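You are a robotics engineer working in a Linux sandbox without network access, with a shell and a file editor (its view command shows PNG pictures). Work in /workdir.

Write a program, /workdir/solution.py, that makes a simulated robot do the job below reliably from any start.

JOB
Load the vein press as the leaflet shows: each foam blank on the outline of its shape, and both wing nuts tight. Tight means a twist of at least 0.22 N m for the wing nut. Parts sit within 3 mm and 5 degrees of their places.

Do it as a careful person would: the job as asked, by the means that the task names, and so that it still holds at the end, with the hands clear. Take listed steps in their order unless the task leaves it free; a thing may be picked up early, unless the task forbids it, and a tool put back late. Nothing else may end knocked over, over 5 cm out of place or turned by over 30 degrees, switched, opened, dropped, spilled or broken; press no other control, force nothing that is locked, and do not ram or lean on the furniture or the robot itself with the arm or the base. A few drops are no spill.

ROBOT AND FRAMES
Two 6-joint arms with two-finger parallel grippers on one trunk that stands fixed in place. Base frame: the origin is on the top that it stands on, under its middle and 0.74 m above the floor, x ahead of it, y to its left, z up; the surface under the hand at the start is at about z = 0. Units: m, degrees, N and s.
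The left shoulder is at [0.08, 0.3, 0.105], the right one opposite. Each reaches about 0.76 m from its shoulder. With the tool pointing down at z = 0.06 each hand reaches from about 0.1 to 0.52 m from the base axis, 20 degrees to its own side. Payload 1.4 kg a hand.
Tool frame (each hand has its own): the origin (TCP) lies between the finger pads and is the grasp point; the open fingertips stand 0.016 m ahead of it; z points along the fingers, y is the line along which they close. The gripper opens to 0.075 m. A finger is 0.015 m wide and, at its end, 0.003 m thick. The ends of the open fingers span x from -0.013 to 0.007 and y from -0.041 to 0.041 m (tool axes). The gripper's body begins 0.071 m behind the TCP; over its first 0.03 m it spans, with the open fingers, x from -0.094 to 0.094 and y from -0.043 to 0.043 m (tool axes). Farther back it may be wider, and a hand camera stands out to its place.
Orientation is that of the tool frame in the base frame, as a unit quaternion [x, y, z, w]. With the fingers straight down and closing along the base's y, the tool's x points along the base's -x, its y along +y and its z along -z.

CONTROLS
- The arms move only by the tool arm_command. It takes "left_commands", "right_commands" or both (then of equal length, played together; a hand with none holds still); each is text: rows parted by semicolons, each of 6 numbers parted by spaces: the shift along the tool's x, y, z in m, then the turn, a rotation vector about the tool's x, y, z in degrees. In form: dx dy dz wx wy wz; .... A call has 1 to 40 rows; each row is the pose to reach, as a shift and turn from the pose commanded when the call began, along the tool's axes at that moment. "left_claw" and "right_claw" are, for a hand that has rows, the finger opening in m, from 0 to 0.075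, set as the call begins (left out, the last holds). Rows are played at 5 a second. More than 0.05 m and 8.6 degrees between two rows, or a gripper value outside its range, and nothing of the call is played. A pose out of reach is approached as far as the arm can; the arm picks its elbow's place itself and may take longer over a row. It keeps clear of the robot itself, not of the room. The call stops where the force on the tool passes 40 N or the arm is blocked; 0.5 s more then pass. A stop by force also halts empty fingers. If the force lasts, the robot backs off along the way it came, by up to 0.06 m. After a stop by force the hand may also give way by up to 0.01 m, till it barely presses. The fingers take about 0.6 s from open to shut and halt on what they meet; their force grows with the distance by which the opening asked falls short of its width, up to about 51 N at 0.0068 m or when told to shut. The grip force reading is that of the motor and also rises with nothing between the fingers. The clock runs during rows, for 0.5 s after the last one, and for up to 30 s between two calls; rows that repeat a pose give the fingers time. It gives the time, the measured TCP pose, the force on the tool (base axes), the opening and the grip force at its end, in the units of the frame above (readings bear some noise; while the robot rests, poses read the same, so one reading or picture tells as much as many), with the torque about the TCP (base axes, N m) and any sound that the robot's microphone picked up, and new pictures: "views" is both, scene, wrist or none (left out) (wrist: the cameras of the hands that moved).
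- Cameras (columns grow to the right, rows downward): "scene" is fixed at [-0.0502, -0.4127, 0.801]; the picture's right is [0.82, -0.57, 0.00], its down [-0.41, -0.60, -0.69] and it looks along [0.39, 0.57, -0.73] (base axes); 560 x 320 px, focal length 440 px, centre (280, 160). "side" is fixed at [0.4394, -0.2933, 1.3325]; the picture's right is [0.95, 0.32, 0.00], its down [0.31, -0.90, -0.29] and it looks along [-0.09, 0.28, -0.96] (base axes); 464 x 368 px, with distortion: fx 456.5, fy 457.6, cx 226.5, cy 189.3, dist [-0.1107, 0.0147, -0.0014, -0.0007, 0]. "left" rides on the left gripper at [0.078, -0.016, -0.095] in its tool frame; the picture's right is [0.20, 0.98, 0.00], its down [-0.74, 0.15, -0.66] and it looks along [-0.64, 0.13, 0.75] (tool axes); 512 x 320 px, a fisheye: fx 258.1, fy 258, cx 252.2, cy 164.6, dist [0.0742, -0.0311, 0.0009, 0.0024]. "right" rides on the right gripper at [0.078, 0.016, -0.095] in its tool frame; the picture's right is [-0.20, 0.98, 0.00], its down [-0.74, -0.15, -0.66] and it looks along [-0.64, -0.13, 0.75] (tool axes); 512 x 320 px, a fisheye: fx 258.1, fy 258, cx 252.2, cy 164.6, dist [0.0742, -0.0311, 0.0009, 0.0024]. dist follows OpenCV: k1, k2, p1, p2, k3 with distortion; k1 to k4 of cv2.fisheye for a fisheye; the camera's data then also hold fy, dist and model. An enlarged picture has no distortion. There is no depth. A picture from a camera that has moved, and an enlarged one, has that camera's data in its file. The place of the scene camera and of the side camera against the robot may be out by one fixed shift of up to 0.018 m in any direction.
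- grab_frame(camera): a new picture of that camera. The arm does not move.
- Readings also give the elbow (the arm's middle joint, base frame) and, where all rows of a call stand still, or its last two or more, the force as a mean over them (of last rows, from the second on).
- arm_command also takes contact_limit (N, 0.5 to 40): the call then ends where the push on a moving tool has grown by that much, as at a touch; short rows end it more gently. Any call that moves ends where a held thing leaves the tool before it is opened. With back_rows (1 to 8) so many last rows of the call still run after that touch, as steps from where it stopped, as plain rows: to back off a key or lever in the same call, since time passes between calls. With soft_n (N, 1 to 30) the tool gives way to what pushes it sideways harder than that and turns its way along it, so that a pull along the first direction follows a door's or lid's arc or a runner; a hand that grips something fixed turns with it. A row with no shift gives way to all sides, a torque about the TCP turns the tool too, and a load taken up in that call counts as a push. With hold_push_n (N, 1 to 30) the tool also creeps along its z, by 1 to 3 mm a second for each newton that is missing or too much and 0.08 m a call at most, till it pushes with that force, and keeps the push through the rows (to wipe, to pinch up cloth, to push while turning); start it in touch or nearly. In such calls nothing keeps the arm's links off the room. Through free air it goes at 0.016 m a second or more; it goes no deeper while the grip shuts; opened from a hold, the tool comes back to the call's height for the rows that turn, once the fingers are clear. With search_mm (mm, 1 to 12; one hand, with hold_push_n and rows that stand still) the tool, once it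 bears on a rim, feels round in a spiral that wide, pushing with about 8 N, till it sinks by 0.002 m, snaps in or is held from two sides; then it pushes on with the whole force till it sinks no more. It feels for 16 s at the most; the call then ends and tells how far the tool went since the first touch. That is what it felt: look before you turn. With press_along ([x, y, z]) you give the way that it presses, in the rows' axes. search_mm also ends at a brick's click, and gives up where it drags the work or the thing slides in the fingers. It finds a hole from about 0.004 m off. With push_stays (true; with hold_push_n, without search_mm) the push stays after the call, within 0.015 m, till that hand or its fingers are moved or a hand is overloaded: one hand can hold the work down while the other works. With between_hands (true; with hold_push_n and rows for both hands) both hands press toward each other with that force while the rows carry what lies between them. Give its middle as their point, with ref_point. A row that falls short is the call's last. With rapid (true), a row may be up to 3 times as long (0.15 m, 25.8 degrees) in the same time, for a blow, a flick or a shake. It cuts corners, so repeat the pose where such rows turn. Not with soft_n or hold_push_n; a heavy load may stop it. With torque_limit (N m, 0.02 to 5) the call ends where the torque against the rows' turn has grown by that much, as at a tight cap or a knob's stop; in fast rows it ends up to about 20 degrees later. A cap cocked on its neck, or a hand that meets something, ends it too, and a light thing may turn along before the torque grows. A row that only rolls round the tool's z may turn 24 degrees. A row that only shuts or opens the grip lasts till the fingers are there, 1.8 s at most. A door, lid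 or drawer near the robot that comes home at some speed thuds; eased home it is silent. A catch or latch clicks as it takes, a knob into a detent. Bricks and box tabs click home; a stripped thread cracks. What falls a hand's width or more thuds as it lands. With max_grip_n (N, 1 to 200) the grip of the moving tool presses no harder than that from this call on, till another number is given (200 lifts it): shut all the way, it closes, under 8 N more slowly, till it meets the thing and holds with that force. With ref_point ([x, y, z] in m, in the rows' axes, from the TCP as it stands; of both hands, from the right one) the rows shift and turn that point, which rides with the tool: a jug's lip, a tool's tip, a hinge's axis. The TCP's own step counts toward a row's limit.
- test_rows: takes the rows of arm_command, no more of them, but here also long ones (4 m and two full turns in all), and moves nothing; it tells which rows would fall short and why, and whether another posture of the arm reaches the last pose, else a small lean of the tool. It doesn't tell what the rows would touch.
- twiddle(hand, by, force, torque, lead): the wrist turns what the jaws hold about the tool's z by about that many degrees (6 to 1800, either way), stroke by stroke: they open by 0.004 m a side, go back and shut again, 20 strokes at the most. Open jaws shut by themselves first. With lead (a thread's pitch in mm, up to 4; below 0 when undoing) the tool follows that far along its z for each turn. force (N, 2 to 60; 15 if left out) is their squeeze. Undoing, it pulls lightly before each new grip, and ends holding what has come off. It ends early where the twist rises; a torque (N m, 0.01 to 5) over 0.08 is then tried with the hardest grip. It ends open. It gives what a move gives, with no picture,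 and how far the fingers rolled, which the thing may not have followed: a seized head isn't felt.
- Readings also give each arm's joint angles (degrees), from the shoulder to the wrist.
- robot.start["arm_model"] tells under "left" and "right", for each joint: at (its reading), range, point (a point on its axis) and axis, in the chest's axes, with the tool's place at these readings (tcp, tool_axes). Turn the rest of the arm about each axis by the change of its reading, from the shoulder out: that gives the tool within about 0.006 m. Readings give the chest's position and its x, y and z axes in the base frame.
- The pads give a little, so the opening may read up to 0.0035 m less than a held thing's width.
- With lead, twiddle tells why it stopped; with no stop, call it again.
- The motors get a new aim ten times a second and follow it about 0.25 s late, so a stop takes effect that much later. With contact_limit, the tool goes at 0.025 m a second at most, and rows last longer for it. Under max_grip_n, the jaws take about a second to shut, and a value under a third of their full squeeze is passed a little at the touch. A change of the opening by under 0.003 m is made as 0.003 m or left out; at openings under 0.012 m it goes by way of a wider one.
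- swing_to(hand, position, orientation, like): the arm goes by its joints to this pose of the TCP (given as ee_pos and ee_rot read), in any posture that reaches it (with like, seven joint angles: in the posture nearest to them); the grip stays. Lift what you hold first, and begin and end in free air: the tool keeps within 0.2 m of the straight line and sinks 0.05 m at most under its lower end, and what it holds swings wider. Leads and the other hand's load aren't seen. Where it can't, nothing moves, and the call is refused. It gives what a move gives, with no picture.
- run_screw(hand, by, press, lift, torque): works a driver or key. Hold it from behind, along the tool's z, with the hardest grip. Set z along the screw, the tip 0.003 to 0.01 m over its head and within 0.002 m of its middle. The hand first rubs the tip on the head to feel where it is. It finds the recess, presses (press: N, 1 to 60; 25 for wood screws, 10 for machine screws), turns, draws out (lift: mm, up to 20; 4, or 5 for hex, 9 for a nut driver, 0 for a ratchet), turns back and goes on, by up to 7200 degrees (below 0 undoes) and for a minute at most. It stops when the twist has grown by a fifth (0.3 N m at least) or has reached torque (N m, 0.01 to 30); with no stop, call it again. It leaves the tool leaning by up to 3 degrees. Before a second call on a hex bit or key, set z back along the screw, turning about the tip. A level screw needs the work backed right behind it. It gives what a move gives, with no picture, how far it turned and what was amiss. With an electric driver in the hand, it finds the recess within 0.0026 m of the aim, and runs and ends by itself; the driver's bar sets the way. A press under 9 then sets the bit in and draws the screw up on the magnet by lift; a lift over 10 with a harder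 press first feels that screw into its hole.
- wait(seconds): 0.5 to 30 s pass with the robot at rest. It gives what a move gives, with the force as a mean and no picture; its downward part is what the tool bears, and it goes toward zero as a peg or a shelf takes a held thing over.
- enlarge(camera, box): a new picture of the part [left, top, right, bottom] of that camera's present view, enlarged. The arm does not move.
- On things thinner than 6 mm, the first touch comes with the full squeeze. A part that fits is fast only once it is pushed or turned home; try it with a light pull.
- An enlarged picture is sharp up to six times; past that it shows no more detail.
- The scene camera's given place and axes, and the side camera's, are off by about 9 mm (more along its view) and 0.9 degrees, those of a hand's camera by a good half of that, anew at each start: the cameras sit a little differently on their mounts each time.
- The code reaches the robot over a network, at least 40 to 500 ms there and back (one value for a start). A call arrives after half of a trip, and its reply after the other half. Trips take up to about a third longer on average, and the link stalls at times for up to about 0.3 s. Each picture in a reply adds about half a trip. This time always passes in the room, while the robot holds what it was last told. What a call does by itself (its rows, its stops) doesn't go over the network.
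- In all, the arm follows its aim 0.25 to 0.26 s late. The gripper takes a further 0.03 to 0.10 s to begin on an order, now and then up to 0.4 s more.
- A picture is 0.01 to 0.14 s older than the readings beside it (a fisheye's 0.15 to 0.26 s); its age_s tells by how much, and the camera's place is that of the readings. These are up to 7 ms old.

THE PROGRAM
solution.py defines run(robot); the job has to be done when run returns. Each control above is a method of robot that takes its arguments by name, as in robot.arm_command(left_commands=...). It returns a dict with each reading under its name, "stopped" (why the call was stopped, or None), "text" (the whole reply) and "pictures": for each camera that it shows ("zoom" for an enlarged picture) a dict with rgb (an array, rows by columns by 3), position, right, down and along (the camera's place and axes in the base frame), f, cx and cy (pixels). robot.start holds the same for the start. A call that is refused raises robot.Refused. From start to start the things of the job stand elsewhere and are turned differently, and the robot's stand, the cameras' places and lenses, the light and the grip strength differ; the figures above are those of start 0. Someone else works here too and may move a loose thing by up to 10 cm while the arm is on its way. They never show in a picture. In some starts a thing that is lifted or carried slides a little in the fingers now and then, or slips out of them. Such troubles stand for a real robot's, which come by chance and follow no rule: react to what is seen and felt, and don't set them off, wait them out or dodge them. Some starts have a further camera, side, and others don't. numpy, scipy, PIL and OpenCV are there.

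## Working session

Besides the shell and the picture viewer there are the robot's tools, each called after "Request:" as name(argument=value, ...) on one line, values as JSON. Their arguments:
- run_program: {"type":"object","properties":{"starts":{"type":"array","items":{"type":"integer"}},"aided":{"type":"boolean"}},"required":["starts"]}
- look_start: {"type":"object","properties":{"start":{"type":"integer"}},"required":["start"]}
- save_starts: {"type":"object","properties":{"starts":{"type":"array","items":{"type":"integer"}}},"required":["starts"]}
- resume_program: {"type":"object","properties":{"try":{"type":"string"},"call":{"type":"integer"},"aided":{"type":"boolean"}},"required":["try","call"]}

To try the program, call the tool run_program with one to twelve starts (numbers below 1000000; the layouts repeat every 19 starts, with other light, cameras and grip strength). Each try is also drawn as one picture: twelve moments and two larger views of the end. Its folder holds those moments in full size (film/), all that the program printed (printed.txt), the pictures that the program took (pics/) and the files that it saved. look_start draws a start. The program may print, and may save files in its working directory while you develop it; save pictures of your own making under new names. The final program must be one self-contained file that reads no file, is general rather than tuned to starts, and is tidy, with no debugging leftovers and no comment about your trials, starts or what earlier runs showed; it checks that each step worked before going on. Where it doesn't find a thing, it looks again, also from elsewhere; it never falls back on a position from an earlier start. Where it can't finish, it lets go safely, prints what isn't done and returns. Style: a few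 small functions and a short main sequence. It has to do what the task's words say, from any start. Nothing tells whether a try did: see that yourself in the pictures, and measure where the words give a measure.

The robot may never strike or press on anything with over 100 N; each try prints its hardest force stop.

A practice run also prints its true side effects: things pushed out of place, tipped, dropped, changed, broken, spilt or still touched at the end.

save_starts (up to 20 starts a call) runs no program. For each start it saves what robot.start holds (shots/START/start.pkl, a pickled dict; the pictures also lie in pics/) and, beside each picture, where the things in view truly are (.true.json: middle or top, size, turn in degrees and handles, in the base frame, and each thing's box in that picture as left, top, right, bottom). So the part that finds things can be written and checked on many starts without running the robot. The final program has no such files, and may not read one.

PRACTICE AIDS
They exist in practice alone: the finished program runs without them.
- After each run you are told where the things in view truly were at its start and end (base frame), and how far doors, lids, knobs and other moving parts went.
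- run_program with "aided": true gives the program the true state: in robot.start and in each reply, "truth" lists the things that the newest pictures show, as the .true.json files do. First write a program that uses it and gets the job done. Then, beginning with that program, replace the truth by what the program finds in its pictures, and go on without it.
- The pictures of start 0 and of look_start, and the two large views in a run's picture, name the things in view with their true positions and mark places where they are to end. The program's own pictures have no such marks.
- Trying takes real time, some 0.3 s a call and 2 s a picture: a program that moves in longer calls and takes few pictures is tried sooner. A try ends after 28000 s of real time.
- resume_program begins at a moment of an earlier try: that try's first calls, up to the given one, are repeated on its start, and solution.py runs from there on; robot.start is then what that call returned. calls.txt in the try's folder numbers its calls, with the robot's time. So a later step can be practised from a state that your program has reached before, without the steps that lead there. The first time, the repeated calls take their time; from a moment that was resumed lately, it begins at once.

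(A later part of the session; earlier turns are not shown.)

```bash
cd /workdir && sed -n 620,1180p solution.py
```

```text
    def between(self, first, last, stride=35 * MM):
        """Even steps from one set of joint angles to another, short enough for rows."""
        tools = [self.chain.tool(q) for q in np.linspace(first, last, 9)]
        steps = np.array([twist_of(inv(a) @ b) for a, b in zip(tools, tools[1:])])
        count = 8 * max(norm(steps[:, 3:], axis=1).max() / stride, norm(steps[:, :3], axis=1).max() / (7.5 * DEG))
        return list(np.linspace(first, last, int(count) + 2)[1:])

    def route(self, corners, stride=35 * MM, pause=0):
        """The aims that lead through these true joint angles."""
        aims = [self.aim]
        for q in corners:
            aims += self.between(aims[-1], self.aim_for(q), stride)
            aims += aims[-1:] * pause
        return aims[1:]

    def line(self, T, stride=10 * MM):
        """The aims that lead the tool straight to the pose T."""
        start = self.chain.tool(self.aim + self.offsets - self.sag)
        twist = twist_of(inv(start) @ T)
        count = int(max(norm(twist[3:]) / stride, norm(twist[:3]) / (7 * DEG))) + 1
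        corners = [self.chain.solve(start @ pose(twist * (i + 1) / count)) for i in range(count)]
        if any(q is None for q in corners):
            raise Trouble("out of reach")
        return self.route(corners)

    def slide(self, T, stride=10 * MM, shake=1.0, **options):
        """Goes straight to T and works off the joints' friction there by a fading shake."""
        aims = self.line(T, stride)
        return self.play(aims + (list(aims[-1] + shake * self.SHAKE) if shake else []), **options)

    def settle(self, T, within=0.7 * MM, **options):
        """Comes to rest at T in free air, learning how far the joints hang back."""
        for gain in (0.7, 0.7, 0.5, 0.4, 0.3, 0.3):
            self.slide(T, **options)
            self.sag += np.clip(gain * (self.aim - self.q - self.sag), -0.6 * DEG, 0.6 * DEG)
            if norm(self.T[:3, 3] - T[:3, 3]) < within:
                break

    def swing(self, q):
        """Goes by the robot's own planning, which also makes the command known again."""
        aim = self.aim_for(q)
        T = self.chain.tool(aim)
        self.tell(self.robot.swing_to, hand=self.hand, position=T[:3, 3].tolist(),
                  orientation=Rotation.from_matrix(T[:3, :3]).as_quat().tolist())
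        self.aim, self.adrift = aim, False

    def grip(self, opening, force=200):
        aim, rest, self.force = self.aim, self.q, force
        try:
            self.play([aim] * 7, claw=opening, max_grip_n=force)
        except Slipped:  # foam that gives way is taken for that, too
            self.aim = rest
            self.play([aim] * 5)

    def shoot(self, point=None, radius=None):
        """A picture from the hand's camera, enlarged round a point in the room if one is given."""
        if point is None:
            self.wide = picture = Picture(self.robot.grab_frame(camera=self.hand)["pictures"][self.hand], self.wide.tan)
            return picture
        local = carry(inv(self.camera.T), [point])
        half = np.clip(radius / norm(local) * self.wide.f[0], 45, 150)
        middle = np.clip(self.wide.project(local)[0], 20, self.wide.size - 20)
        extent = np.minimum(half, np.minimum(middle, self.wide.size - middle))
        box_ = np.r_[middle - extent, middle + extent].round().astype(int).tolist()
        picture = Picture(self.robot.enlarge(camera=self.hand, box=box_)["pictures"]["zoom"])
        picture.tan = self.wide.tan
        return picture


# ---------------------------------------------------------------- finding and following the parts

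def rests(shape):
    """The ways in which a part can lie on the flat."""
    return (LYING, UPRIGHT, ON_WINGS) if shape is NUT else (UPRIGHT,)


def stencil(shape, T, cell):
    """The shape's footprint in the pose T as a kernel: positive within, negative round it."""
    reach = int(shape.radius / cell) + 6
    x, y = np.mgrid[-reach:reach + 1, -reach:reach + 1] * cell
    level = min(carry(T, shape.corners)[:, 2].max() / 2, 8.5 * MM)
    gap = shape.distance(carry(inv(T), np.c_[x.ravel(), y.ravel(), np.full(x.size, level)])).reshape(x.shape) / cell
    within, around = gap < 0, (gap > 1) & (gap < 4)
    return np.float32(within / within.sum() - around / around.sum()) / 2


def mismatch(T, spread, seen, matrix, vector):
    """Chi squared of a picture's evidence against what was believed."""
    pull = vector + matrix @ twist_of(inv(T) @ seen)
    return pull @ (np.linalg.pinv(matrix, 1e-10) - inv(inv(spread) + matrix)) @ pull


class Scene:
    """The board and the parts on it, as the hands' cameras show them."""

    def __init__(self, robot):
        self.belief = belief = Belief()
        self.arms = [Arm(robot, belief, hand) for hand in ("left", "right")]
        self.dice = np.random.default_rng(0)
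        self.board = Thing(belief, "board", BOARD, TAN)
        self.base = Thing(belief, "press base", BASE, SLATE)
        self.teal, self.blue = Thing(belief, "teal mould", MOULD, TEAL), Thing(belief, "blue mould", MOULD, BLUE)
        self.cream = Thing(belief, "cream mould", PALE_MOULD, CREAM)
        self.leaf, self.petal = Thing(belief, "leaf blank", LEAF, GREEN), Thing(belief, "petal blank", PETAL, RED)
        self.bar = Thing(belief, "clamp bar", BAR, SILVER)
        self.washers = [Thing(belief, "washer", WASHER, BLACK) for _ in POSTS]
        self.nuts = [Thing(belief, "wing nut", NUT, GOLD) for _ in POSTS]
        self.parts = [self.base, self.teal, self.blue, self.cream, self.bar, self.leaf, self.petal,
                      *self.washers, *self.nuts]

    def known(self):
        return [part for part in self.parts if part.local is not None]

    def on_board(self, points, beyond=0.0):
        return (np.abs(carry(inv(self.board.T), points)[..., :2]) < BOARD.corners.max(0)[:2] + beyond).all(-1)

    def ahead(self):
        """A frame on the board's far edge whose x points away from the robot, to where the leaflet stands."""
        across = self.board.T @ turn("z", -math.copysign(90 * DEG, self.board.T[0, 1]) + math.pi)
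        return across @ shift(x=BOARD.corners[:, 1].max())

    def pieces(self, thing):
        """What moves with the thing and shows where it is: for the base, all that has been put on its posts."""
        piece = lambda part, at: (part.outline or part.shape, STEEL if part is self.bar else part.colour, at)
        if thing is not self.base:
            return [piece(thing, UPRIGHT)]
        return [(PLATE, SLATE, UPRIGHT), (STUDS, STEEL, UPRIGHT)] + [
            piece(part, part.local) for part in self.known() if part.parent is thing and part.shape in (*SLABS, WASHER)]

    def hiders(self, arm, thing):
        camera = inv(arm.camera.T)
        hand = [] if thing in arm.fingers else arm.hand_shapes()
        return [(shape, camera @ T, 1.2 * MM) for shape, T in hand] + [
            (part.shape, camera @ part.T, 0.3 * MM) for part in self.known()
            if part is not thing and thing not in arm.fingers and not self.twins(part, thing)
            and (part.parent is not thing or part.shape is NUT)]

    def twins(self, one, other):
        """Whether the two are loose parts that look alike."""
        return one.colour is other.colour and one.parent is not self.base

    def level(self, points, but=None):
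        """The height of what lies under the points: the table, the board, a blank's stand or the press."""
        layers = [(BOARD, self.board.T, BOARD_TOP), (STANDS, self.ahead(), STAND_TOP)]
        if self.base.local is not None and but is not self.base:
            layers += [(PLATE, self.base.T, self.base.T[2, 3] + 12 * MM)] + [
                (part.shape, part.T, part.T[2, 3] + 14 * MM) for part in self.known()
                if part.parent is self.base and part.shape in SLABS and part is not but]
        heights = np.zeros(len(points))
        for shape, T, top in layers:
            within = shape.distance(carry(inv(T), points) * [1, 1, 0] + [0, 0, shape.middle[2]]) < 0
            heights[within] = np.maximum(heights[within], top)
        return heights

    def lay(self, thing, T):
        """Takes a loose part to rest near the pose T: flat on what is under it, unless it lies across an edge."""
        rest = min(rests(thing.shape), key=lambda rest: abs(rest[2, 2] - T[2, 2]))
        middle = carry(T, thing.shape.middle)
        around = carry(T, thing.shape.corners) - middle
        core, whole = self.level(middle + 0.15 * around, thing), self.level(middle + around, thing)
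        if core.min() < whole.max():
            return thing.put(shift(z=max(0, -(middle + around)[:, 2].min())) @ T, (6, 6, 30), (100, 100, 4))
        if rest is not UPRIGHT:
            T = T @ turn("z", math.pi * (T[2, 1] < 0))
            rest = rest @ turn("z", math.atan2(T[2, 0], T[2, 1]))
        flat = T @ inv(rest)
        thing.put(shift(*flat[:2, 3], core.min()) @ turn("z", heading(flat)) @ rest, (0.15, 0.15, 30), (100, 100, 0.3))
        if rest is not UPRIGHT:
            self.belief.spread[thing.slot, thing.slot] += np.diag(np.r_[2 * DEG, 0, 12 * DEG, 0, 0.5 * MM, 0] ** 2)

    def track(self, arm, picture, thing, guess=None, enough=0.6):
        """Corrects the belief by the thing's edges in the picture. Gives how well they fit, None if out of sight."""
        T, J = self.belief.between(arm.camera, thing)
        spread = J @ self.belief.spread @ J.T + 1e-12 * np.eye(6)
        narrow, widest = (np.diag([degrees * DEG] * 3 + [mm * MM] * 3) ** 2 for degrees, mm in ((0.4, 0.8), (3, 8)))
        ranges = [narrow] * (thing.parent is arm and thing in self.parts) + [inv(inv(3 * spread + narrow) + inv(widest))]
        fits = [fit_shape(picture, self.pieces(thing), T if guess is None else guess, within, self.hiders(arm, thing))
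                for within in ranges]
        fit = max(filter(None, fits), key=lambda fit: fit[3], default=None)
        if fit is None:
            return None
        if self.holes(arm, picture, thing, fit[0]) < 0:
            return 0.0
        if fit[3] > enough:
            self.take_in(arm, thing, *fit[:3])
            if thing.shape in KEYED and thing.parent is None and len(self.pieces(thing)) < 3:
                self.orient(arm, picture, thing)
        return fit[3]

    def take_in(self, arm, thing, seen, matrix, vector):
        """Weighs a fit against the belief. If they disagree, the thing has been pushed or the fit counts for less."""
        def surprise(weight=1.0):
            T, J = self.belief.between(arm.camera, thing)
            return mismatch(T, J @ self.belief.spread @ J.T + 1e-12 * np.eye(6), seen, weight * matrix, weight * vector)

        if surprise() > 40:
            moved = twist_of(inv(thing.T) @ arm.camera.T @ seen).reshape(2, 3) @ thing.T[:3, :3].T
            thing.loosen(*moved / [[DEG], [MM]] * ([(0, 0, 1), (1, 1, 0)] if thing.parent is None else 1))
        weight = next((weight for weight in (1, 0.3, 0.1, 0.03) if surprise(weight) < 40), 0.01)
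        self.belief.absorb(arm.camera, thing, seen, weight * matrix, weight * vector)

    def mark(self, arm, picture, thing, T, x, y):
        """How much a spot on a slab's top differs from what lies round it; None if it is out of sight."""
        points = carry(T, prism(np.r_[ring(1.5, 4, x, y), ring(7.5, 12, x, y)], 12.5 if thing is self.base else 14.5) * MM)
        if not picture.shows(points).all() or any(shape.hides(inv(place)[:3, 3], carry(inv(place), points), grow).any()
                                                  for shape, place, grow in self.hiders(arm, thing)):
            return None
        rgb = picture.at(picture.project(points)[None])[0]
        return norm(np.log(rgb[:4].mean(0) + 4) - np.log(np.median(rgb[4:], 0) + 4))

    def holes(self, arm, picture, thing, T):
        """For a loose slab at T from the camera: how many of its post holes show, or -1 if one is missing."""
        if thing.shape not in SLABS or thing.parent is not None:
            return 1
        marks = [mark for mark in (self.mark(arm, picture, thing, T, x, 0) for x in POSTS) if mark is not None]
        return len(marks) if min(marks, default=1) > 0.15 else -1

    def orient(self, arm, picture, thing):
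        """Turns a mould or the base end for end if its key shows at the other end."""
        marks = [self.mark(arm, picture, thing, inv(arm.camera.T) @ thing.T, *sign * np.array(KEY)) for sign in (1, -1)]
        here, there = [0.3 if mark is None else min(mark, 0.6) for mark in marks]
        thing.keyed += here - there
        if thing.keyed < 0:
            signs = np.array([-1, -1, 1] * 2)
            self.belief.spread[thing.slot] *= signs[:, None]
            self.belief.spread[:, thing.slot] *= signs
            thing.local, thing.keyed = thing.local @ turn("z", math.pi), -thing.keyed

    def colour_map(self, shots, thing, points):
        """For points in the room: up to 1 where the pictures show the thing's colour, -1 where not, 0 where unseen."""
        total, count = np.zeros((2, len(points)), np.float32)
        for arm, reply, picture in shots:
            arm.read(reply)
            local = carry(inv(arm.camera.T), points)
            seen = picture.shows(local) & (norm(local, axis=1) < 2.2 * arm.camera.T[2, 3])
            for shape, T in arm.hand_shapes():
                seen[seen] = ~shape.hides(carry(inv(T), arm.camera.T[:3, 3]), carry(inv(T), points[seen]), 2 * MM)
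            rgb = picture.at(picture.project(local).reshape(200, -1, 2)).reshape(-1, 3)
            total += seen * (2 * picture.likeness(rgb, thing.colour) - 1)
            count += seen
        return total / np.maximum(count, 1)

    def candidates(self, shots, thing, raised=0.0, most=3):
        """Places and headings at which the thing's footprint suits the colours on the table, the best first."""
        cell = max(1.5 * MM, thing.shape.radius / 25)
        x, y = np.meshgrid(np.arange(0.05, 0.62, cell), np.arange(200 * int(1.3 / cell / 200 + 1)) * cell - 0.55,
                           indexing="ij")
        points = np.c_[x.ravel(), y.ravel(), np.zeros(x.size)]
        if thing is not self.board:
            points[:, 2] = BOARD_TOP if thing.shape.radius > 0.08 else self.level(points, thing)
        colours = self.colour_map(shots, thing, points + [0, 0, min(thing.shape.corners[:, 2].max(), 12 * MM) + raised])
        if thing is not self.board:
            colours *= self.on_board(points, 0.17) & (carry(inv(self.ahead()), points)[:, 0] < 0.015)
        colours, scores, poses = colours.reshape(x.shape), [], []
        for angle in np.arange(0, 360, 360 if thing.shape is WASHER else 20 if thing.shape is NUT else 8) * DEG:
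            for rest in rests(thing.shape)[:2]:
                kernel = stencil(thing.shape, turn("z", angle) @ rest, cell)
                poses.append(turn("z", angle))
                scores.append(cv2.filter2D(colours, -1, kernel, borderType=cv2.BORDER_CONSTANT).ravel())
        best, free, found = np.argmax(scores, 0), np.max(scores, 0), []
        while free.max() > 0.35 and len(found) < most:
            at = free.argmax()
            found.append(shift(*points[at]) @ poses[best[at]])
            free[norm((points - points[at])[:, :2], axis=1) < thing.shape.radius] = 0
        return found

    def spot(self, shot, thing):
        """Searches a picture for a loose part. Tells whether it is there."""
        arm, _, picture = shot
        fits, camera = [], inv(arm.camera.T)
        yaws = range(0, 360, 45) if thing.shape is NUT else (0, 180) if thing.shape in BLANKS else (0,)
        for T, yaw, rest in itertools.product(self.candidates([shot], thing), yaws, rests(thing.shape)):
            fits.append(self.fit(arm, picture, thing, camera @ T @ turn("z", yaw * DEG) @ rest, (3, 3, 6), 6, whole=True))
        quality, seen = max((fit for fit in fits if not self.doubled(arm, thing, fit[1])), key=lambda fit: fit[0], default=(0, None))
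        if quality < 0.6:
            return False
        if thing.local is not None and thing.shape in (BASE, *SLABS):
            T, J = self.belief.between(arm.camera, thing)
            seen = seen @ turn("z", math.pi * (seen[:3, 0] @ T[:3, 0] < 0))
            off = twist_of(inv(T) @ seen)
            if off @ inv(J @ self.belief.spread @ J.T + np.diag([2 * DEG] * 3 + [3 * MM] * 3) ** 2) @ off < 16:
                return (self.track(arm, picture, thing, seen) or 0) > 0.6
        self.lay(thing, arm.camera.T @ seen)
        thing.keyed = 0
        if (self.track(arm, picture, thing, seen) or 0) <= 0.6:
            thing.local = None
        return thing.local is not None

    def spot_press(self, shot):
        """Searches a picture for the press by the colour of its top, taking it to have turned the shorter way."""
        arm, _, picture = shot
        top = max([self.base] + [part for part in self.known() if part.parent is self.base and part.shape in SLABS
                                 and part is not self.bar], key=lambda part: part.T[2, 3])
        guesses = [self.base.T] + [T @ turn("z", math.pi * (T[:3, 0] @ self.base.T[:3, 0] < 0))
                                   for T in self.candidates([shot], top, top.T[2, 3] - BOARD_TOP)]
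        fits = [self.fit(arm, picture, self.base, inv(arm.camera.T) @ T, (1, 1, 4), 5) for T in guesses]
        quality, seen = max(fits, key=lambda fit: fit[0])
        if quality > 0.6:
            self.lay(self.base, arm.camera.T @ seen)
        return quality > 0.6 and (self.track(arm, picture, self.base, seen) or 0) > 0.6

    def fit(self, arm, picture, thing, guess, degrees, mm, whole=False):
        """How well the thing fits the picture near a guess, and where; the belief stays as it is."""
        spread = np.diag(np.r_[np.broadcast_to(degrees, 3) * DEG, [mm * MM] * 3] ** 2)
        fit = fit_shape(picture, self.pieces(thing), guess, spread, self.hiders(arm, thing))
        if fit is None or self.holes(arm, picture, thing, fit[0]) < whole:
            return 0.0, guess
        return fit[3] * (self.share_seen(arm, picture, thing, fit[0]) if whole else 1), fit[0]

    def share_seen(self, arm, picture, thing, T):
        """How much of the thing's outline the picture shows, with the thing at T from the camera."""
        eye, edges = inv(T)[:3, 3], thing.shape.edges
        front = np.einsum("nkj,nj->nk", edges[:, 2:], eye - edges[:, 0]) > 0
        whole = edges[front[:, 0] != front[:, 1]]
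        whole = whole[~thing.shape.hides(eye, whole[:, 0], -0.1 * MM)]
        shown, outline = visible_edges(picture, thing.shape, T, self.hiders(arm, thing))
        return norm(shown[outline, 1], axis=1).sum() / norm(whole[:, 1], axis=1).sum()

    def take_stock(self, shots):
        """Finds the board and the parts in pictures from afar, and with them the arms' errors."""
        for parts in ([self.base], [self.board, *self.parts[1:]]):
            boards = self.candidates(shots, self.board, most=1)
            if not boards:
                raise Trouble("the board is not in sight")
            self.board.put(boards[0], (0.1, 0.1, 4), (20, 20, 0.3))
            for part, shot in itertools.product(parts, shots):
                self.review(shot, [part])

    def review(self, shot, parts):
        arm, reply, picture = shot
        arm.read(reply)
        for part in parts:
            if part is not self.board and (part.local is None or self.unsure(arm, part) > 10 * MM):
                self.spot(shot, part)
            elif self.track(arm, picture, part) and self.doubled(arm, part, inv(arm.camera.T) @ part.T):
                part.local = None

    def doubled(self, arm, thing, T):
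        """Whether what shows at T from the camera is rather another part of the same kind."""
        sight = unit(carry(T, thing.shape.middle))
        return any(norm(np.cross(sight, carry(inv(arm.camera.T) @ twin.T, twin.shape.middle))) < 14 * MM
                   for twin in self.known() if twin is not thing and twin.colour is thing.colour)

    def unsure(self, arm, thing):
        J = self.belief.between(arm.camera, thing)[1][3:]
        return math.sqrt(np.trace(J @ self.belief.spread @ J.T))


# ---------------------------------------------------------------- getting about

def gap(one, T, other, place):
    """How far two shapes are apart, at the least."""
    T = inv(place) @ T
    apart = other.distance(carry(T, [one.middle]))[0] - one.radius
    if apart > 30 * MM:
        return apart
    return min(other.distance(carry(T, one.cloud)).min(), one.distance(carry(inv(T), other.cloud)).min())


def clear(shapes, T, obstacles, margin):
    return all(gap(shape, T @ at, *obstacle) > margin for shape, at in shapes for obstacle in obstacles)


def hand(opening):
    return [(FINGERS[0], shift(y=opening / 2)), (FINGERS[1], shift(y=-opening / 2)), (PALM, UPRIGHT), (WRIST, UPRIGHT)]


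def ground(scene):
    """What the fingertips may touch: the table, the board and what has been put on the posts."""
    return [(TABLE, UPRIGHT), (BOARD, scene.board.T), (BASE, scene.base.T)] + [
        (part.shape, part.T) for part in scene.known() if part.parent is scene.base]


def trunk(scene):
    return [(MAST, UPRIGHT)] + [(SHOULDER, shift(*arm.chain.foot[:2])) for arm in scene.arms]


def clutter(scene, but=None):
    """What has to be given a berth."""
    return trunk(scene) + [(BACKDROP, scene.ahead()), (STANDS, scene.ahead())] + [
        (part.shape, part.T) for part in scene.known() if part.parent is None and part not in (but, scene.base)]


def obstacles(scene):
    if scene.base.local is None:
        return trunk(scene) + [(UNSEEN, UPRIGHT)]
    return ground(scene) + clutter(scene)


def load(scene, arm):
    return [(part.shape, part.local) for part in scene.known() if part.parent is arm]


def parked(arm):
    side = arm.chain.side
    return arm.chain.solve(shift(0.26, side * 0.38, 0.2) @ turn("z", side * 25 * DEG) @ DOWN @ turn("y", -25 * DEG))


def search(free, here, goal, scatter):
    """Joint angles that lead from here to the goal by free legs: two random trees are grown until they meet."""
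    trees = [[here]], [[goal]]
    for count in range(1200):
        grown, other = trees[count % 2], trees[1 - count % 2]
        aim = scatter(grown[0][0], count)
        path = min(grown, key=lambda path: norm(path[-1] - aim))
        if free(path[-1], aim):
            grown.append(path + [aim])
            link = min(other, key=lambda path: norm(path[-1] - aim))
            if free(aim, link[-1]):
                return (grown[-1] + link[::-1])[::-1 if count % 2 else 1][1:]
    raise Trouble("no free way")


def drive(scene, arm, goal, opening=None):
    """Takes the arm to these joint angles, over the top of whatever is in the way."""
    if arm.adrift:
        arm.swing(arm.q + arm.offsets)
    here, others = arm.q + arm.offsets, obstacles(scene)
    shapes = hand(max(arm.opening, opening or 0)) + load(scene, arm)
    low, high = (arm.chain.range + arm.offsets[:, None] + [3 * DEG, -3 * DEG]).T
    room = [min(gap(shape, arm.chain.tool(q) @ at, *other) for shape, at in shapes for other in others) for q in (here, goal)]
    if room[1] < 2 * MM:
        raise Trouble("no room for the hand")

    def margin(q):
        return min(25 * MM, *(np.minimum(room, 12 * MM) - 2 * MM + 0.04 * norm([q - here, q - goal], axis=1)))

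    def free(first, last):
        return all(clear(shapes, arm.chain.tool(q), others, margin(q)) for q in arm.between(first, last, 15 * MM)[::-1])

    def scatter(q, count):
        lift = np.array([0, -0.7, -0.5, 0.3, 0, 0]) * (4, 8, 13, 18)[count // 2 % 4] * min(1 + count / 100, 3)
        return np.clip(q + (lift + scene.dice.normal(0, min(count / 8, norm(lift) / 2), 6)) * DEG, low, high)

    aims = arm.route([goal] if free(here, goal) else search(free, here, goal, scatter), 45 * MM)
    arm.play(aims + aims[-1:] * 2, claw=opening)


def travel(scene, arm, T, opening=None):
    """Takes the tool to the pose T, with the other arm out of the way."""
    goal = arm.joints_for(T, 2 * DEG)
    if goal is None:
        raise Trouble("out of reach")
    for other in scene.arms:
        if other is not arm:
            park(scene, other)
    drive(scene, arm, goal, opening)


def park(scene, arm):
    if norm(arm.q + arm.offsets - parked(arm)) > 15 * DEG:
        drive(scene, arm, parked(arm))


def retreat(scene, arm):
    """Lifts the hand till it is clear of everything, or as far as it goes."""
    shapes, others, T = hand(arm.opening) + load(scene, arm), obstacles(scene), arm.T
    for _ in range(12):
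        if clear(shapes, T, others, 12 * MM) or arm.joints_for(shift(z=10 * MM) @ T, 1.6 * DEG) is None:
            break
        T = shift(z=10 * MM) @ T
    if T[2, 3] > arm.T[2, 3]:
        arm.slide(T, shake=0)


def vantage(scene, arm, point, distance):
    """A tool pose from which the camera looks steeply down on the point, or None."""
    mount, others, options = inv(arm.camera.local), obstacles(scene), []
    for yaw, pitch, roll in scene.dice.uniform((-180, -35, -35), (180, 35, 35), (1000, 3)) * DEG:
        sight = shift(*point) @ turn("z", yaw) @ DOWN @ turn("x", pitch) @ turn("y", roll)
        T = sight @ shift(z=-distance * scene.dice.uniform(0.9, 1.1)) @ turn("x", -19 * DEG) @ mount
        if arm.joints_for(T, 7 * DEG) is not None and T[1, 3] * arm.chain.side > -0.12:
            options.append((math.hypot(pitch, roll) + scene.dice.uniform(0, 15 * DEG), T))
    options.sort(key=lambda option: option[0])
    return next((T for _, T in options if clear(hand(0.075) + load(scene, arm), T, others, 30 * MM)), None)


def glance(scene, arm, point, distance, opening=None):
    """Takes a wide picture of the point from a good place. Gives it as a shot, or None if there is no such place."""
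    T = vantage(scene, arm, point, distance)
    if T is None:
        return None
    travel(scene, arm, T, opening)
    return arm, arm.reply, arm.shoot()


def measure_fingers(scene, arm):
    """Finds how the camera sits on the hand, from the fingers at two openings."""
    for opening in (0.075, 0.045):
        arm.grip(opening)
        picture = arm.shoot(carry(arm.T, [0, 0, 0]), 0.055)
        for thing in arm.fingers:
            scene.track(arm, picture, thing)


def survey(scene):
    """Looks the table over with both hands."""
    shots = []
    for arm in scene.arms:
        arm.swing(parked(arm))
    for arm, ys in zip(scene.arms[::-1], ((-0.25, -0.13, -0.01, 0.11), (0.0, 0.11, 0.22, 0.33, 0.44))):
        for count, y in enumerate(ys):
            shots.append(glance(scene, arm, (0.29 + 0.08 * (count % 2), y, 0), 0.35, 0.0))
            if count == 1:
                measure_fingers(scene, arm)
    replies = [arm.reply for arm in scene.arms]
    scene.take_stock([shot for shot in shots if shot])
    for arm, reply in zip(scene.arms, replies):
        arm.read(reply)


def views(scene, near, distance=0.32):
    """Shots from one place after another: first of the point, if there is one, then of the whole table."""
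    places = carry(scene.ahead(), [(x, y, 0) for x in (-0.07, -0.3) for y in (0, 0.15, -0.15, 0.3, -0.3)])
    for point in ([] if near is None else 2 * [near * [1, 1, 0]]) + 2 * list(places):
        for arm in scene.arms if point[1] > -0.03 else scene.arms[::-1]:
            with suppress(Trouble):
                shot = glance(scene, arm, point, distance, None if load(scene, arm) else 0.0)
                if shot:
                    yield shot
                    break


def find(scene, part):
    """Looks for a part whose place is not known, beginning where it was last seen."""
    for shot in views(scene, part.last) if part.local is None else ():
        scene.review(shot, [other for other in scene.parts if other.local is None])
        if part.local is not None:
            break
    if part.local is None:
        raise Trouble("the %s is not to be found" % part.name)


def find_press(scene, arm):
    """Looks for the press, with all that is on it, after it was not found in its place."""
    for shot in views(scene, scene.base.T[:3, 3]):
        if scene.spot_press(shot):
            return
    raise Trouble("the press is not to be found")


def look(scene, arm, thing, wide=True, also=()):
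    """Measures the thing anew from where the hand is, and others in the same pictures. Tells whether it was there."""
    fits, long = [], thing.shape.radius > 0.08
    if wide:
        fits.append(scene.track(arm, arm.shoot(), thing))
        for other in [scene.board] + scene.known():
            if other.parent is None and other is not thing:
                scene.track(arm, arm.wide, other)
    for x in POSTS if long else (0,):
        point = carry(thing.T, [x * MM, 0, (70 * MM if thing is scene.base else thing.shape.middle[2])])
        if arm.wide.shows(carry(inv(arm.camera.T), [point]), -110)[0]:
            picture = arm.shoot(point, 0.045 if long else thing.shape.radius + 8 * MM)
            fits.append(scene.track(arm, picture, thing))
            for other in also:
                scene.track(arm, picture, other)
    fits = [fit for fit in fits if fit is not None]
    return bool(fits) and (min if thing.parent is arm and long else np.median)(fits) > 0.45 and max(fits) > 0.6


# ---------------------------------------------------------------- how to take a part, and where to
```

```bash
cd /workdir && sed -n 1180,1560p solution.py
```

```text
# ---------------------------------------------------------------- how to take a part, and where to

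SLACK = 16 * MM
Hold = namedtuple("Hold", "cost arm tool width rest slack", defaults=[SLACK])
Goal = namedtuple("Goal", "anchor local")

PAD = np.array([1.5, 0, 12]) * MM
SLAB_GRIP = (0, 15, -15, 30, -30, 60, -60), (3,), (0,), (0, -10, 10, -20, 20, -30, -40)
BLANK_GRIP = (-4.5, 0), (0, 10, -10), (0, -10, 10, -20, 20, -30)
GRIPS = {  # the width, then choices of the place along the part, the fingertips' height, the hand's turn and its lean
    MOULD: (56, *SLAB_GRIP), PALE_MOULD: (56, *SLAB_GRIP), BAR: (32, *SLAB_GRIP),
    LEAF: (44, (-7,), *BLANK_GRIP), PETAL: (48, (14,), *BLANK_GRIP),
    WASHER: (22, (0,), (2,), range(0, 180, 20), (0, -15, 15, -30)),
    NUT: (17, (0,), (3,), (0,), (-15, -25, -5, -40, 15))}


def pinch(lean):
    """The tool with its pads on the origin, leaning by that many degrees, the camera's side up."""
    return DOWN @ turn("y", lean * DEG) @ shift(*-PAD)


def opening_for(width, slack=SLACK):
    return min(width + slack, 0.075)


def by_cost(holds):
    return sorted(holds, key=lambda hold: hold.cost - 0.2 * hold.arm.chain.side)


def upright_holds(scene, part):
    width, *choices = GRIPS[part.shape]
    holds = []
    for x, height, yaw, lean, flip in itertools.product(*choices, (0, 180)):
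        if height == 0 and lean > 0:
            continue
        tips = carry(pinch(lean), FINGERS[0].corners)[:, 2].min()
        tool = shift(x * MM, 0, height * MM - tips) @ turn("z", (yaw + flip) * DEG) @ pinch(lean)
        cost = (abs(x - choices[0][0]) / 15 + (height - choices[1][0]) * 0.6 + abs(lean - choices[3][0]) / 10
                + abs(yaw) / 5 * (part.shape in BLANKS))
        rest, slack = shift(z=max(0, -height * MM)), SLACK if height else 7 * MM
        holds += [Hold(cost, arm, tool, width * MM, rest, slack) for arm in scene.arms]
    return by_cost(holds)


def stance(part):
    """The pose that holds refer to: the part's own, but a lying nut is taken as level, with a share of its roll."""
    T = part.T
    if T[2, 2] > 0.7:
        return T
    roll = math.atan2(T[2, 0], T[2, 1])
    T = T @ turn("z", 0.3 * math.sin(roll) * math.copysign(1, T[2, 1]) - roll)
    pitch = 30 * DEG * math.copysign(T[2, 2] < -0.26, -T[2, 1])
    return T @ shift(*NUT.middle) @ turn("x", pitch) @ shift(*-NUT.middle)


def grounded(shape, T, level):
    return shift(z=level - carry(T, shape.corners)[:, 2].min()) @ T


def wing_holds(scene, leans):
    """Holds on the wing tips of a lying nut, each with the pose, as upright as may be, in which it can set it down."""
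    holds = []
    for lean in leans:
        tool = turn("z", math.copysign(90 * DEG, lean)) @ pinch(lean)
        tip = min(carry(tool, FINGERS[0].corners), key=lambda corner: corner[1])
        tool = shift(0, -8.5 * MM - tip[1], 19 * MM - tip[2]) @ tool
        tilt = abs(lean - np.clip(lean, -51, 38))
        holds += [Hold(tilt / 6, arm, tool, 43 * MM, grounded(NUT, turn("x", tilt * DEG), 0)) for arm in scene.arms]
    return by_cost(holds)


def carrying_holds(scene):
    """Holds that move a lying nut as it lies: on both ends of its hub, or from above on its wing tips."""
    ends = [Hold(abs(lean + 15) / 15, arm, shift(0, 4.5 * MM, 6.5 * MM) @ turn("x", -90 * DEG) @ turn("z", yaw * DEG)
                 @ pinch(lean), 13 * MM, None) for arm, yaw, lean in itertools.product(scene.arms, (0, 180), (-15, 0, -30, 15, 30, -42))]
    return [hold._replace(rest=LYING) for hold in by_cost(ends) + wing_holds(scene, (90, -90, 75, -75))]


def headroom(scene, goal):
    """How far above its place the part has to start: over the posts, or a little way up."""
    if goal.anchor is scene.board:
        return HOVER
    return POST_TOP - (inv(scene.base.T) @ goal.anchor.T @ goal.local)[2, 3] + 20 * MM


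def can(scene, part, T, hold, rise=HOVER, slack=SLACK):
    """Whether the hand can have the part at T in this hold, and above it."""
    tool, shapes = T @ hold.tool, hand(opening_for(hold.width, slack))
    if any(hold.arm.joints_for(shift(z=z) @ tool, 4 * DEG) is None for z in (0, rise)):
        return False
    below = [(shape, at) for shape, at in ground(scene) if shape is not part.shape or norm(at - part.T) > 0]
    around = clutter(scene, part)
    give = shift(z=(T[2, 2] < 0.7) * (MM + 35 * MM * abs(tool[2, 1])))
    return (clear(shapes[:2] + hand(hold.width)[:2], give @ tool, below, -0.7 * MM)
            and clear(shapes[:2], tool, around, min(2.5 * MM, slack / 2 - 3 * MM))
            and clear(shapes[2:], tool, below + [(part.shape, T)], 7 * MM)
            and clear(shapes[2:], tool, around, min(14 * MM, slack + 2 * MM)))


def possible(scene, part, holds):
    """Those holds in which the part can be taken where it lies; in a tight spot the fingers open less."""
    tries = lambda hold: sum(old.arm is hold.arm and np.allclose(old.tool, hold.tool) for old in part.tried)
    for slack in (SLACK, 9 * MM, 6 * MM, 4 * MM):
        found = [hold for hold in holds if can(scene, part, stance(part), hold, HOVER, slack)]
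        if found:
            return by_cost(hold._replace(cost=hold.cost + 0.8 * tries(hold), slack=min(slack, hold.slack)) for hold in found)
    return []


def can_end(scene, part, goal, hold):
    """Whether the hand can put the part at its goal in this hold, and give a nut its first turn there."""
    place = goal.anchor.T @ goal.local @ hold.rest
    turns = np.linspace(0, -FIRST_TURN, 8) if part.shape is NUT else ()
    return (all(hold.arm.joints_for(place @ turn("z", angle) @ hold.tool, 6 * DEG) is not None for angle in turns)
            and can(scene, part, place, hold, headroom(scene, goal)))


def free_places(scene, part):
    """Bare places on the board, the roomiest and nearest to the robot's middle first."""
    ahead, others, places = scene.ahead(), clutter(scene, part) + ground(scene)[2:], []
    for x, y in itertools.product(np.arange(-0.27, -0.03, 0.02), np.arange(-0.29, 0.3, 0.02)):
        point = carry(ahead, [(x, y, BOARD_TOP + 4 * MM)])
        room = min(shape.distance(carry(inv(T), point))[0] for shape, T in others)
        if room > 0.03 and norm(point[0, :2] - carry(part.T, part.shape.middle)[:2]) > 12 * MM:
            places.append((norm(point[0, :2] - [0.26, 0]) - 2 * min(room, 0.06), point[0]))
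    for _, point in sorted(places, key=lambda place: place[0]):
        for yaw in range(0, 360, 30):
            T = shift(*point[:2], BOARD_TOP) @ turn("z", yaw * DEG)
            if scene.on_board(carry(T, part.shape.corners), -8 * MM).all() and clear([(part.shape, UPRIGHT)], T, others, 12 * MM):
                yield T


def surely(scene, part, T, hold):
    """Whether the hand can have the part in this hold at T and all round it."""
    return all(can(scene, part, shift(*aside) @ T, hold) for aside in ring(12 * MM, 4))


def relay(scene, part, firsts, lasts):
    """One of the first holds, and a bare place to go to with it where the part then allows one of the last, if any."""
    if not firsts or lasts == []:
        return None
    lasts = lasts and [hold for hold in lasts if part.shape is NUT or not hold.rest[2, 3]]
    for count, places in zip((3, 12, 60), itertools.tee(free_places(scene, part), 3)):
        for place in places:
            if lasts is None or any(surely(scene, part, settled(place @ firsts[0].rest), hold) for hold in lasts[:count]):
                for hold in firsts[:min(count, 20)]:
                    if surely(scene, part, place @ hold.rest, hold):
                        return hold, Goal(scene.board, inv(scene.board.T) @ place @ hold.rest)
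    return None


def settled(T):
    """The pose in which a part comes to rest that is let go on the board at T."""
    return T if T[2, 2] < 0.7 else shift(*T[:2, 3], BOARD_TOP) @ turn("z", heading(T))


def plan(scene, part, goals):
    """A hold on the part and where to take it: to one of the goals, or to a place where it can be taken better."""
    here = lambda holds: possible(scene, part, holds)
    holds = upright_holds(scene, part)
    lasts = [hold for hold in holds if any(can_end(scene, part, goal, hold) for goal in goals)]
    if part.T[2, 2] < 0.7:
        righting = wing_holds(scene, (48, 54, 60, -60, -66, -72))
        firsts = here(righting)
        way = (relay(scene, part, firsts, lasts) or relay(scene, part, firsts, holds) or
               relay(scene, part, here(carrying_holds(scene)), righting))
    else:
        way = next(((hold, goal) for hold in here(lasts) for goal in goals if can_end(scene, part, goal, hold)),
                   None) or relay(scene, part, here(holds), lasts)
    if way is None:
        raise Trouble("no way to take the " + part.name)
    return way


def as_held(scene, part, hold, goal):
    """The goal; on the board, it is made to suit how the part truly sits in the planned hold."""
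    if goal.anchor is not scene.board:
        return goal
    return Goal(scene.board, grounded(part.shape, goal.local @ hold.tool @ part.local, BOARD_TOP))


def replan(scene, part, goals):
    """Where to take a part as it now sits in the hand: to one of the goals, or else to any bare place."""
    arm, tool = part.parent, inv(part.local)
    tips = min(carry(tool @ at, shape.corners)[:, 2].min() for shape, at in hand(arm.opening)[:2])
    hold = Hold(0, arm, tool, arm.opening, shift(z=max(0, -tips)))
    way = next(((hold, goal) for goal in goals if can_end(scene, part, goal, hold)), None)
    if way is None:
        rests = [grounded(NUT, turn("x", tilt * DEG), 0) for tilt in (0, 15, 25)] if part.shape is NUT else []
        lying = [shift(z=MM) @ LYING @ turn("z", heading(tool @ turn("y", 90 * DEG)) - 90 * DEG)] * (part.shape is NUT)
        way = relay(scene, part, [hold._replace(rest=rest) for rest in [hold.rest, *rests, *lying]], None)
    if way is None:
        raise Trouble("no place for the " + part.name)
    return as_held(scene, part, *way)


# ---------------------------------------------------------------- taking and placing

def lose(scene, arm, part, why):
    """Gives up the part's pose, and searches a picture of the place where it was."""
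    part.last, part.local, part.parent, part.outline = carry(part.T, part.shape.middle), None, None, None
    scene.spot((arm, arm.reply, arm.shoot(part.last, part.shape.radius + 25 * MM)), part)
    raise Trouble("the %s %s" % (part.name, why))


def confirm(scene, arm, part, wide=True):
    """Measures a part that the hand has come to. Raises Trouble if it has been moved."""
    if not look(scene, arm, part, wide):
        if part is scene.base:
            find_press(scene, arm)
            raise Trouble("the press has been moved")
        lose(scene, arm, part, "is not where it was")


def study(scene, part):
    """Measures a loose part anew from two places close by."""
    scene.lay(part, part.T)
    for arm, _, _ in itertools.islice(views(scene, part.T[:3, 3], 0.22), 2):
        confirm(scene, arm, part)


def refit_held(scene, part):
    """Searches a picture for a part that has slid or swung in the fingers."""
    arm, held, fits = part.parent, part.local, []
    picture = arm.shoot()
    swings = [turn("y", angle * DEG) for angle in (0, 12, -12, 25, -25)] + [turn("x", angle * DEG) for angle in (25, -25)]
    for swing, x, z in itertools.product(swings, (0, 7, -7), (0, 7)):
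        slid = shift(*PAD + [x * MM, 0, z * MM]) @ swing @ shift(*-PAD)
        fits.append(scene.fit(arm, picture, part, inv(arm.camera.local) @ slid @ held, 4, 3))
    quality, seen = max(fits, key=lambda fit: fit[0])
    part.put(arm.camera.T @ seen, 4, 3, arm)
    if quality > 0.5 and look(scene, arm, part, False):
        return True
    part.put(arm.T @ held, 4, 3, arm)
    return False


def pinched(part):
    """Whether the part, as it was measured, touches both fingers."""
    return all(gap(part.shape, part.T, pad.shape, pad.T) < 4 * MM for pad in part.parent.fingers)


def check_held(scene, part, also=()):
    """Measures how the part sits in the fingers. Tells whether it shows there; it is lost if they can shut."""
    arm = part.parent
    if arm.opening > 8 * MM:
        if part.shape in BLANKS:
            part.outline = part.shape.squashed(part.local[1, :3], arm.opening)
        part.loosen(0.7, (0.4, 0.4, 2))
        if (look(scene, arm, part, False, also) or refit_held(scene, part)) and pinched(part):
            return True
        arm.grip(0.0, arm.force)
    if arm.opening < 8 * MM:
        lose(scene, arm, part, "is not in the hand")
    return False


def pick(scene, part, hold):
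    arm, expected = hold.arm, stance(part)
    part.tried.append(hold)
    above = lambda rise: shift(z=rise) @ stance(part) @ hold.tool
    travel(scene, arm, above(HOVER), opening_for(hold.width, hold.slack))
    scene.lay(part, part.T)
    confirm(scene, arm, part)
    if part.shape is WASHER:
        part.local = part.local @ turn("z", heading(expected) - heading(part.T))
    off = twist_of(inv(expected) @ stance(part))
    if norm(off[:3]) > 8 * DEG or norm(off[3:]) > 8 * MM:
        raise Trouble("the %s needs another hold" % part.name)
    arm.settle(above(17 * MM), hold.slack / 5)
    confirm(scene, arm, part, False)
    arm.settle(above(4 * MM), 1 * MM, shake=0.8)
    arm.slide(above(0), shake=0.7)
    if arm.T[2, 3] - above(0)[2, 3] > 5 * MM:
        raise Trouble("the fingers do not get round the " + part.name)
    if part.shape in BLANKS and not hold.rest[2, 3]:
        arm.slide(above(-8 * MM), shake=0)
    lifted, upright = above(HOVER), part.T[2, 2] > 0.7
    if upright and part.shape not in BLANKS:
        part.put(arm.T @ pose(twist_of(inv(arm.T) @ part.T @ hold.tool) * [0, 1, 0, 1, 0, 1]) @ inv(hold.tool), 0.7, 0.8, arm)
    else:
        part.put(part.T, 3, 2, arm)
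    if part.shape in BLANKS:
        arm.grip(hold.width - 4 * MM, 6)
    else:
        arm.grip(0.0, 200 if upright else 18)
    arm.slide(lifted, shake=0)
    check_held(scene, part)
    part.tried.clear()


def let_go(scene, part, goal, rise):
    arm = part.parent
    arm.grip(opening_for(arm.opening))
    part.outline = None
    if goal.anchor is scene.board:
        part.put(settled(part.T), (1, 1, 5), (4, 4, 1))
    elif part.shape in BLANKS:
        part.put(goal.anchor.T @ goal.local, (0.3, 0.3, 4), (3, 3, 0.3), scene.base)
    else:
        part.put(goal.anchor.T @ goal.local, (0.1, 0.1, 0.3), (0.4, 0.4, 0.1), scene.base)
    arm.slide(shift(z=rise) @ arm.T, 15 * MM, shake=0)


def sight(scene, part, goal):
    """Measures the held part and what it is to go on, from one place."""
    if goal.anchor is scene.board:
        check_held(scene, part)
        return
    look(scene, part.parent, goal.anchor, False)
    if not check_held(scene, part, [goal.anchor]):
        raise Trouble("the %s does not show in the fingers" % part.name)


def target(part, goal, rise=0.0):
    """The tool's pose that holds the part so far above its goal, or the fingertips if they reach lower."""
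    place = goal.anchor.T @ goal.local
    tool = place @ inv(part.local)
    tips = min(carry(tool @ at, shape.corners)[:, 2].min() for shape, at in hand(part.parent.opening)[:2])
    return shift(z=rise + max(0, carry(place, part.shape.corners)[:, 2].min() - tips)) @ tool


def approach(scene, part, goal, rise):
    """Brings the part over its goal; a slab goes to one side, where it leaves the posts in view."""
    arm, over = part.parent, target(part, goal, rise)
    asides = (0.05, -0.08) if goal.anchor is scene.base and part.shape in SLABS else ()
    start = next((T for T in (over @ shift(y=y * arm.chain.side) for y in asides) if arm.joints_for(T) is not None
                  and clear(hand(arm.opening) + load(scene, arm), T, obstacles(scene), 8 * MM)), over)
    travel(scene, arm, start)
    arm.settle(start, 3 * MM)
    if goal.anchor is scene.board:
        look(scene, arm, part)
    else:
        scene.base.loosen((0, 0, 0.2), (0.3, 0.3, 0))
        confirm(scene, arm, scene.base)
        check_held(scene, part, [goal.anchor])


def misplaced(part, goal):
    """How far the part is from its goal, seen from above; a turn counts by how far it moves the part's ends."""
    off = twist_of(inv(goal.anchor.T @ goal.local) @ part.T)
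    return max(norm(off[3:5]), abs(off[2]) * part.shape.radius * 0.8)


def set_down(scene, part, goal):
    """Puts the part on the board, or a blank on its mould, where it is measured before it is let go."""
    arm, rise = part.parent, headroom(scene, goal)
    approach(scene, part, goal, rise)
    arm.settle(target(part, goal, 10 * MM), 1.5 * MM)
    sight(scene, part, goal)
    for _ in range(4):
        arm.settle(target(part, goal, 2.5 * MM), 0.7 * MM, shake=0.8)
        arm.slide(target(part, goal), shake=0.5)
        if goal.anchor is scene.board:
            break
        sight(scene, part, goal)
        if misplaced(part, goal) < 0.9 * MM:
            break
    let_go(scene, part, goal, rise)


def line_up(scene, part, goal):
    """Holds the part just over the posts. Gives the height from which it came."""
    arm, rise = part.parent, headroom(scene, goal)
    approach(scene, part, goal, rise)
    arm.settle(target(part, goal, rise - 10 * MM), 1 * MM)
    sight(scene, part, goal)
    arm.settle(target(part, goal, rise - 16 * MM), 0.5 * MM)
    return rise


def sinks(scene, part, goal, height, aside=(0, 0)):
    """Lowers the part to that height over its goal, and tells whether it got there."""
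    arm = part.parent
    arm.slide(shift(*aside) @ target(part, goal, height), shake=0.7)
    return arm.T[2, 3] - target(part, goal, max(height, 0))[2, 3] < 4 * MM


def feel_down(scene, part, goal, height, asides):
    """Lowers the part to that height; where it catches, it is lifted a little and tried to one side after another."""
    arm = part.parent
```

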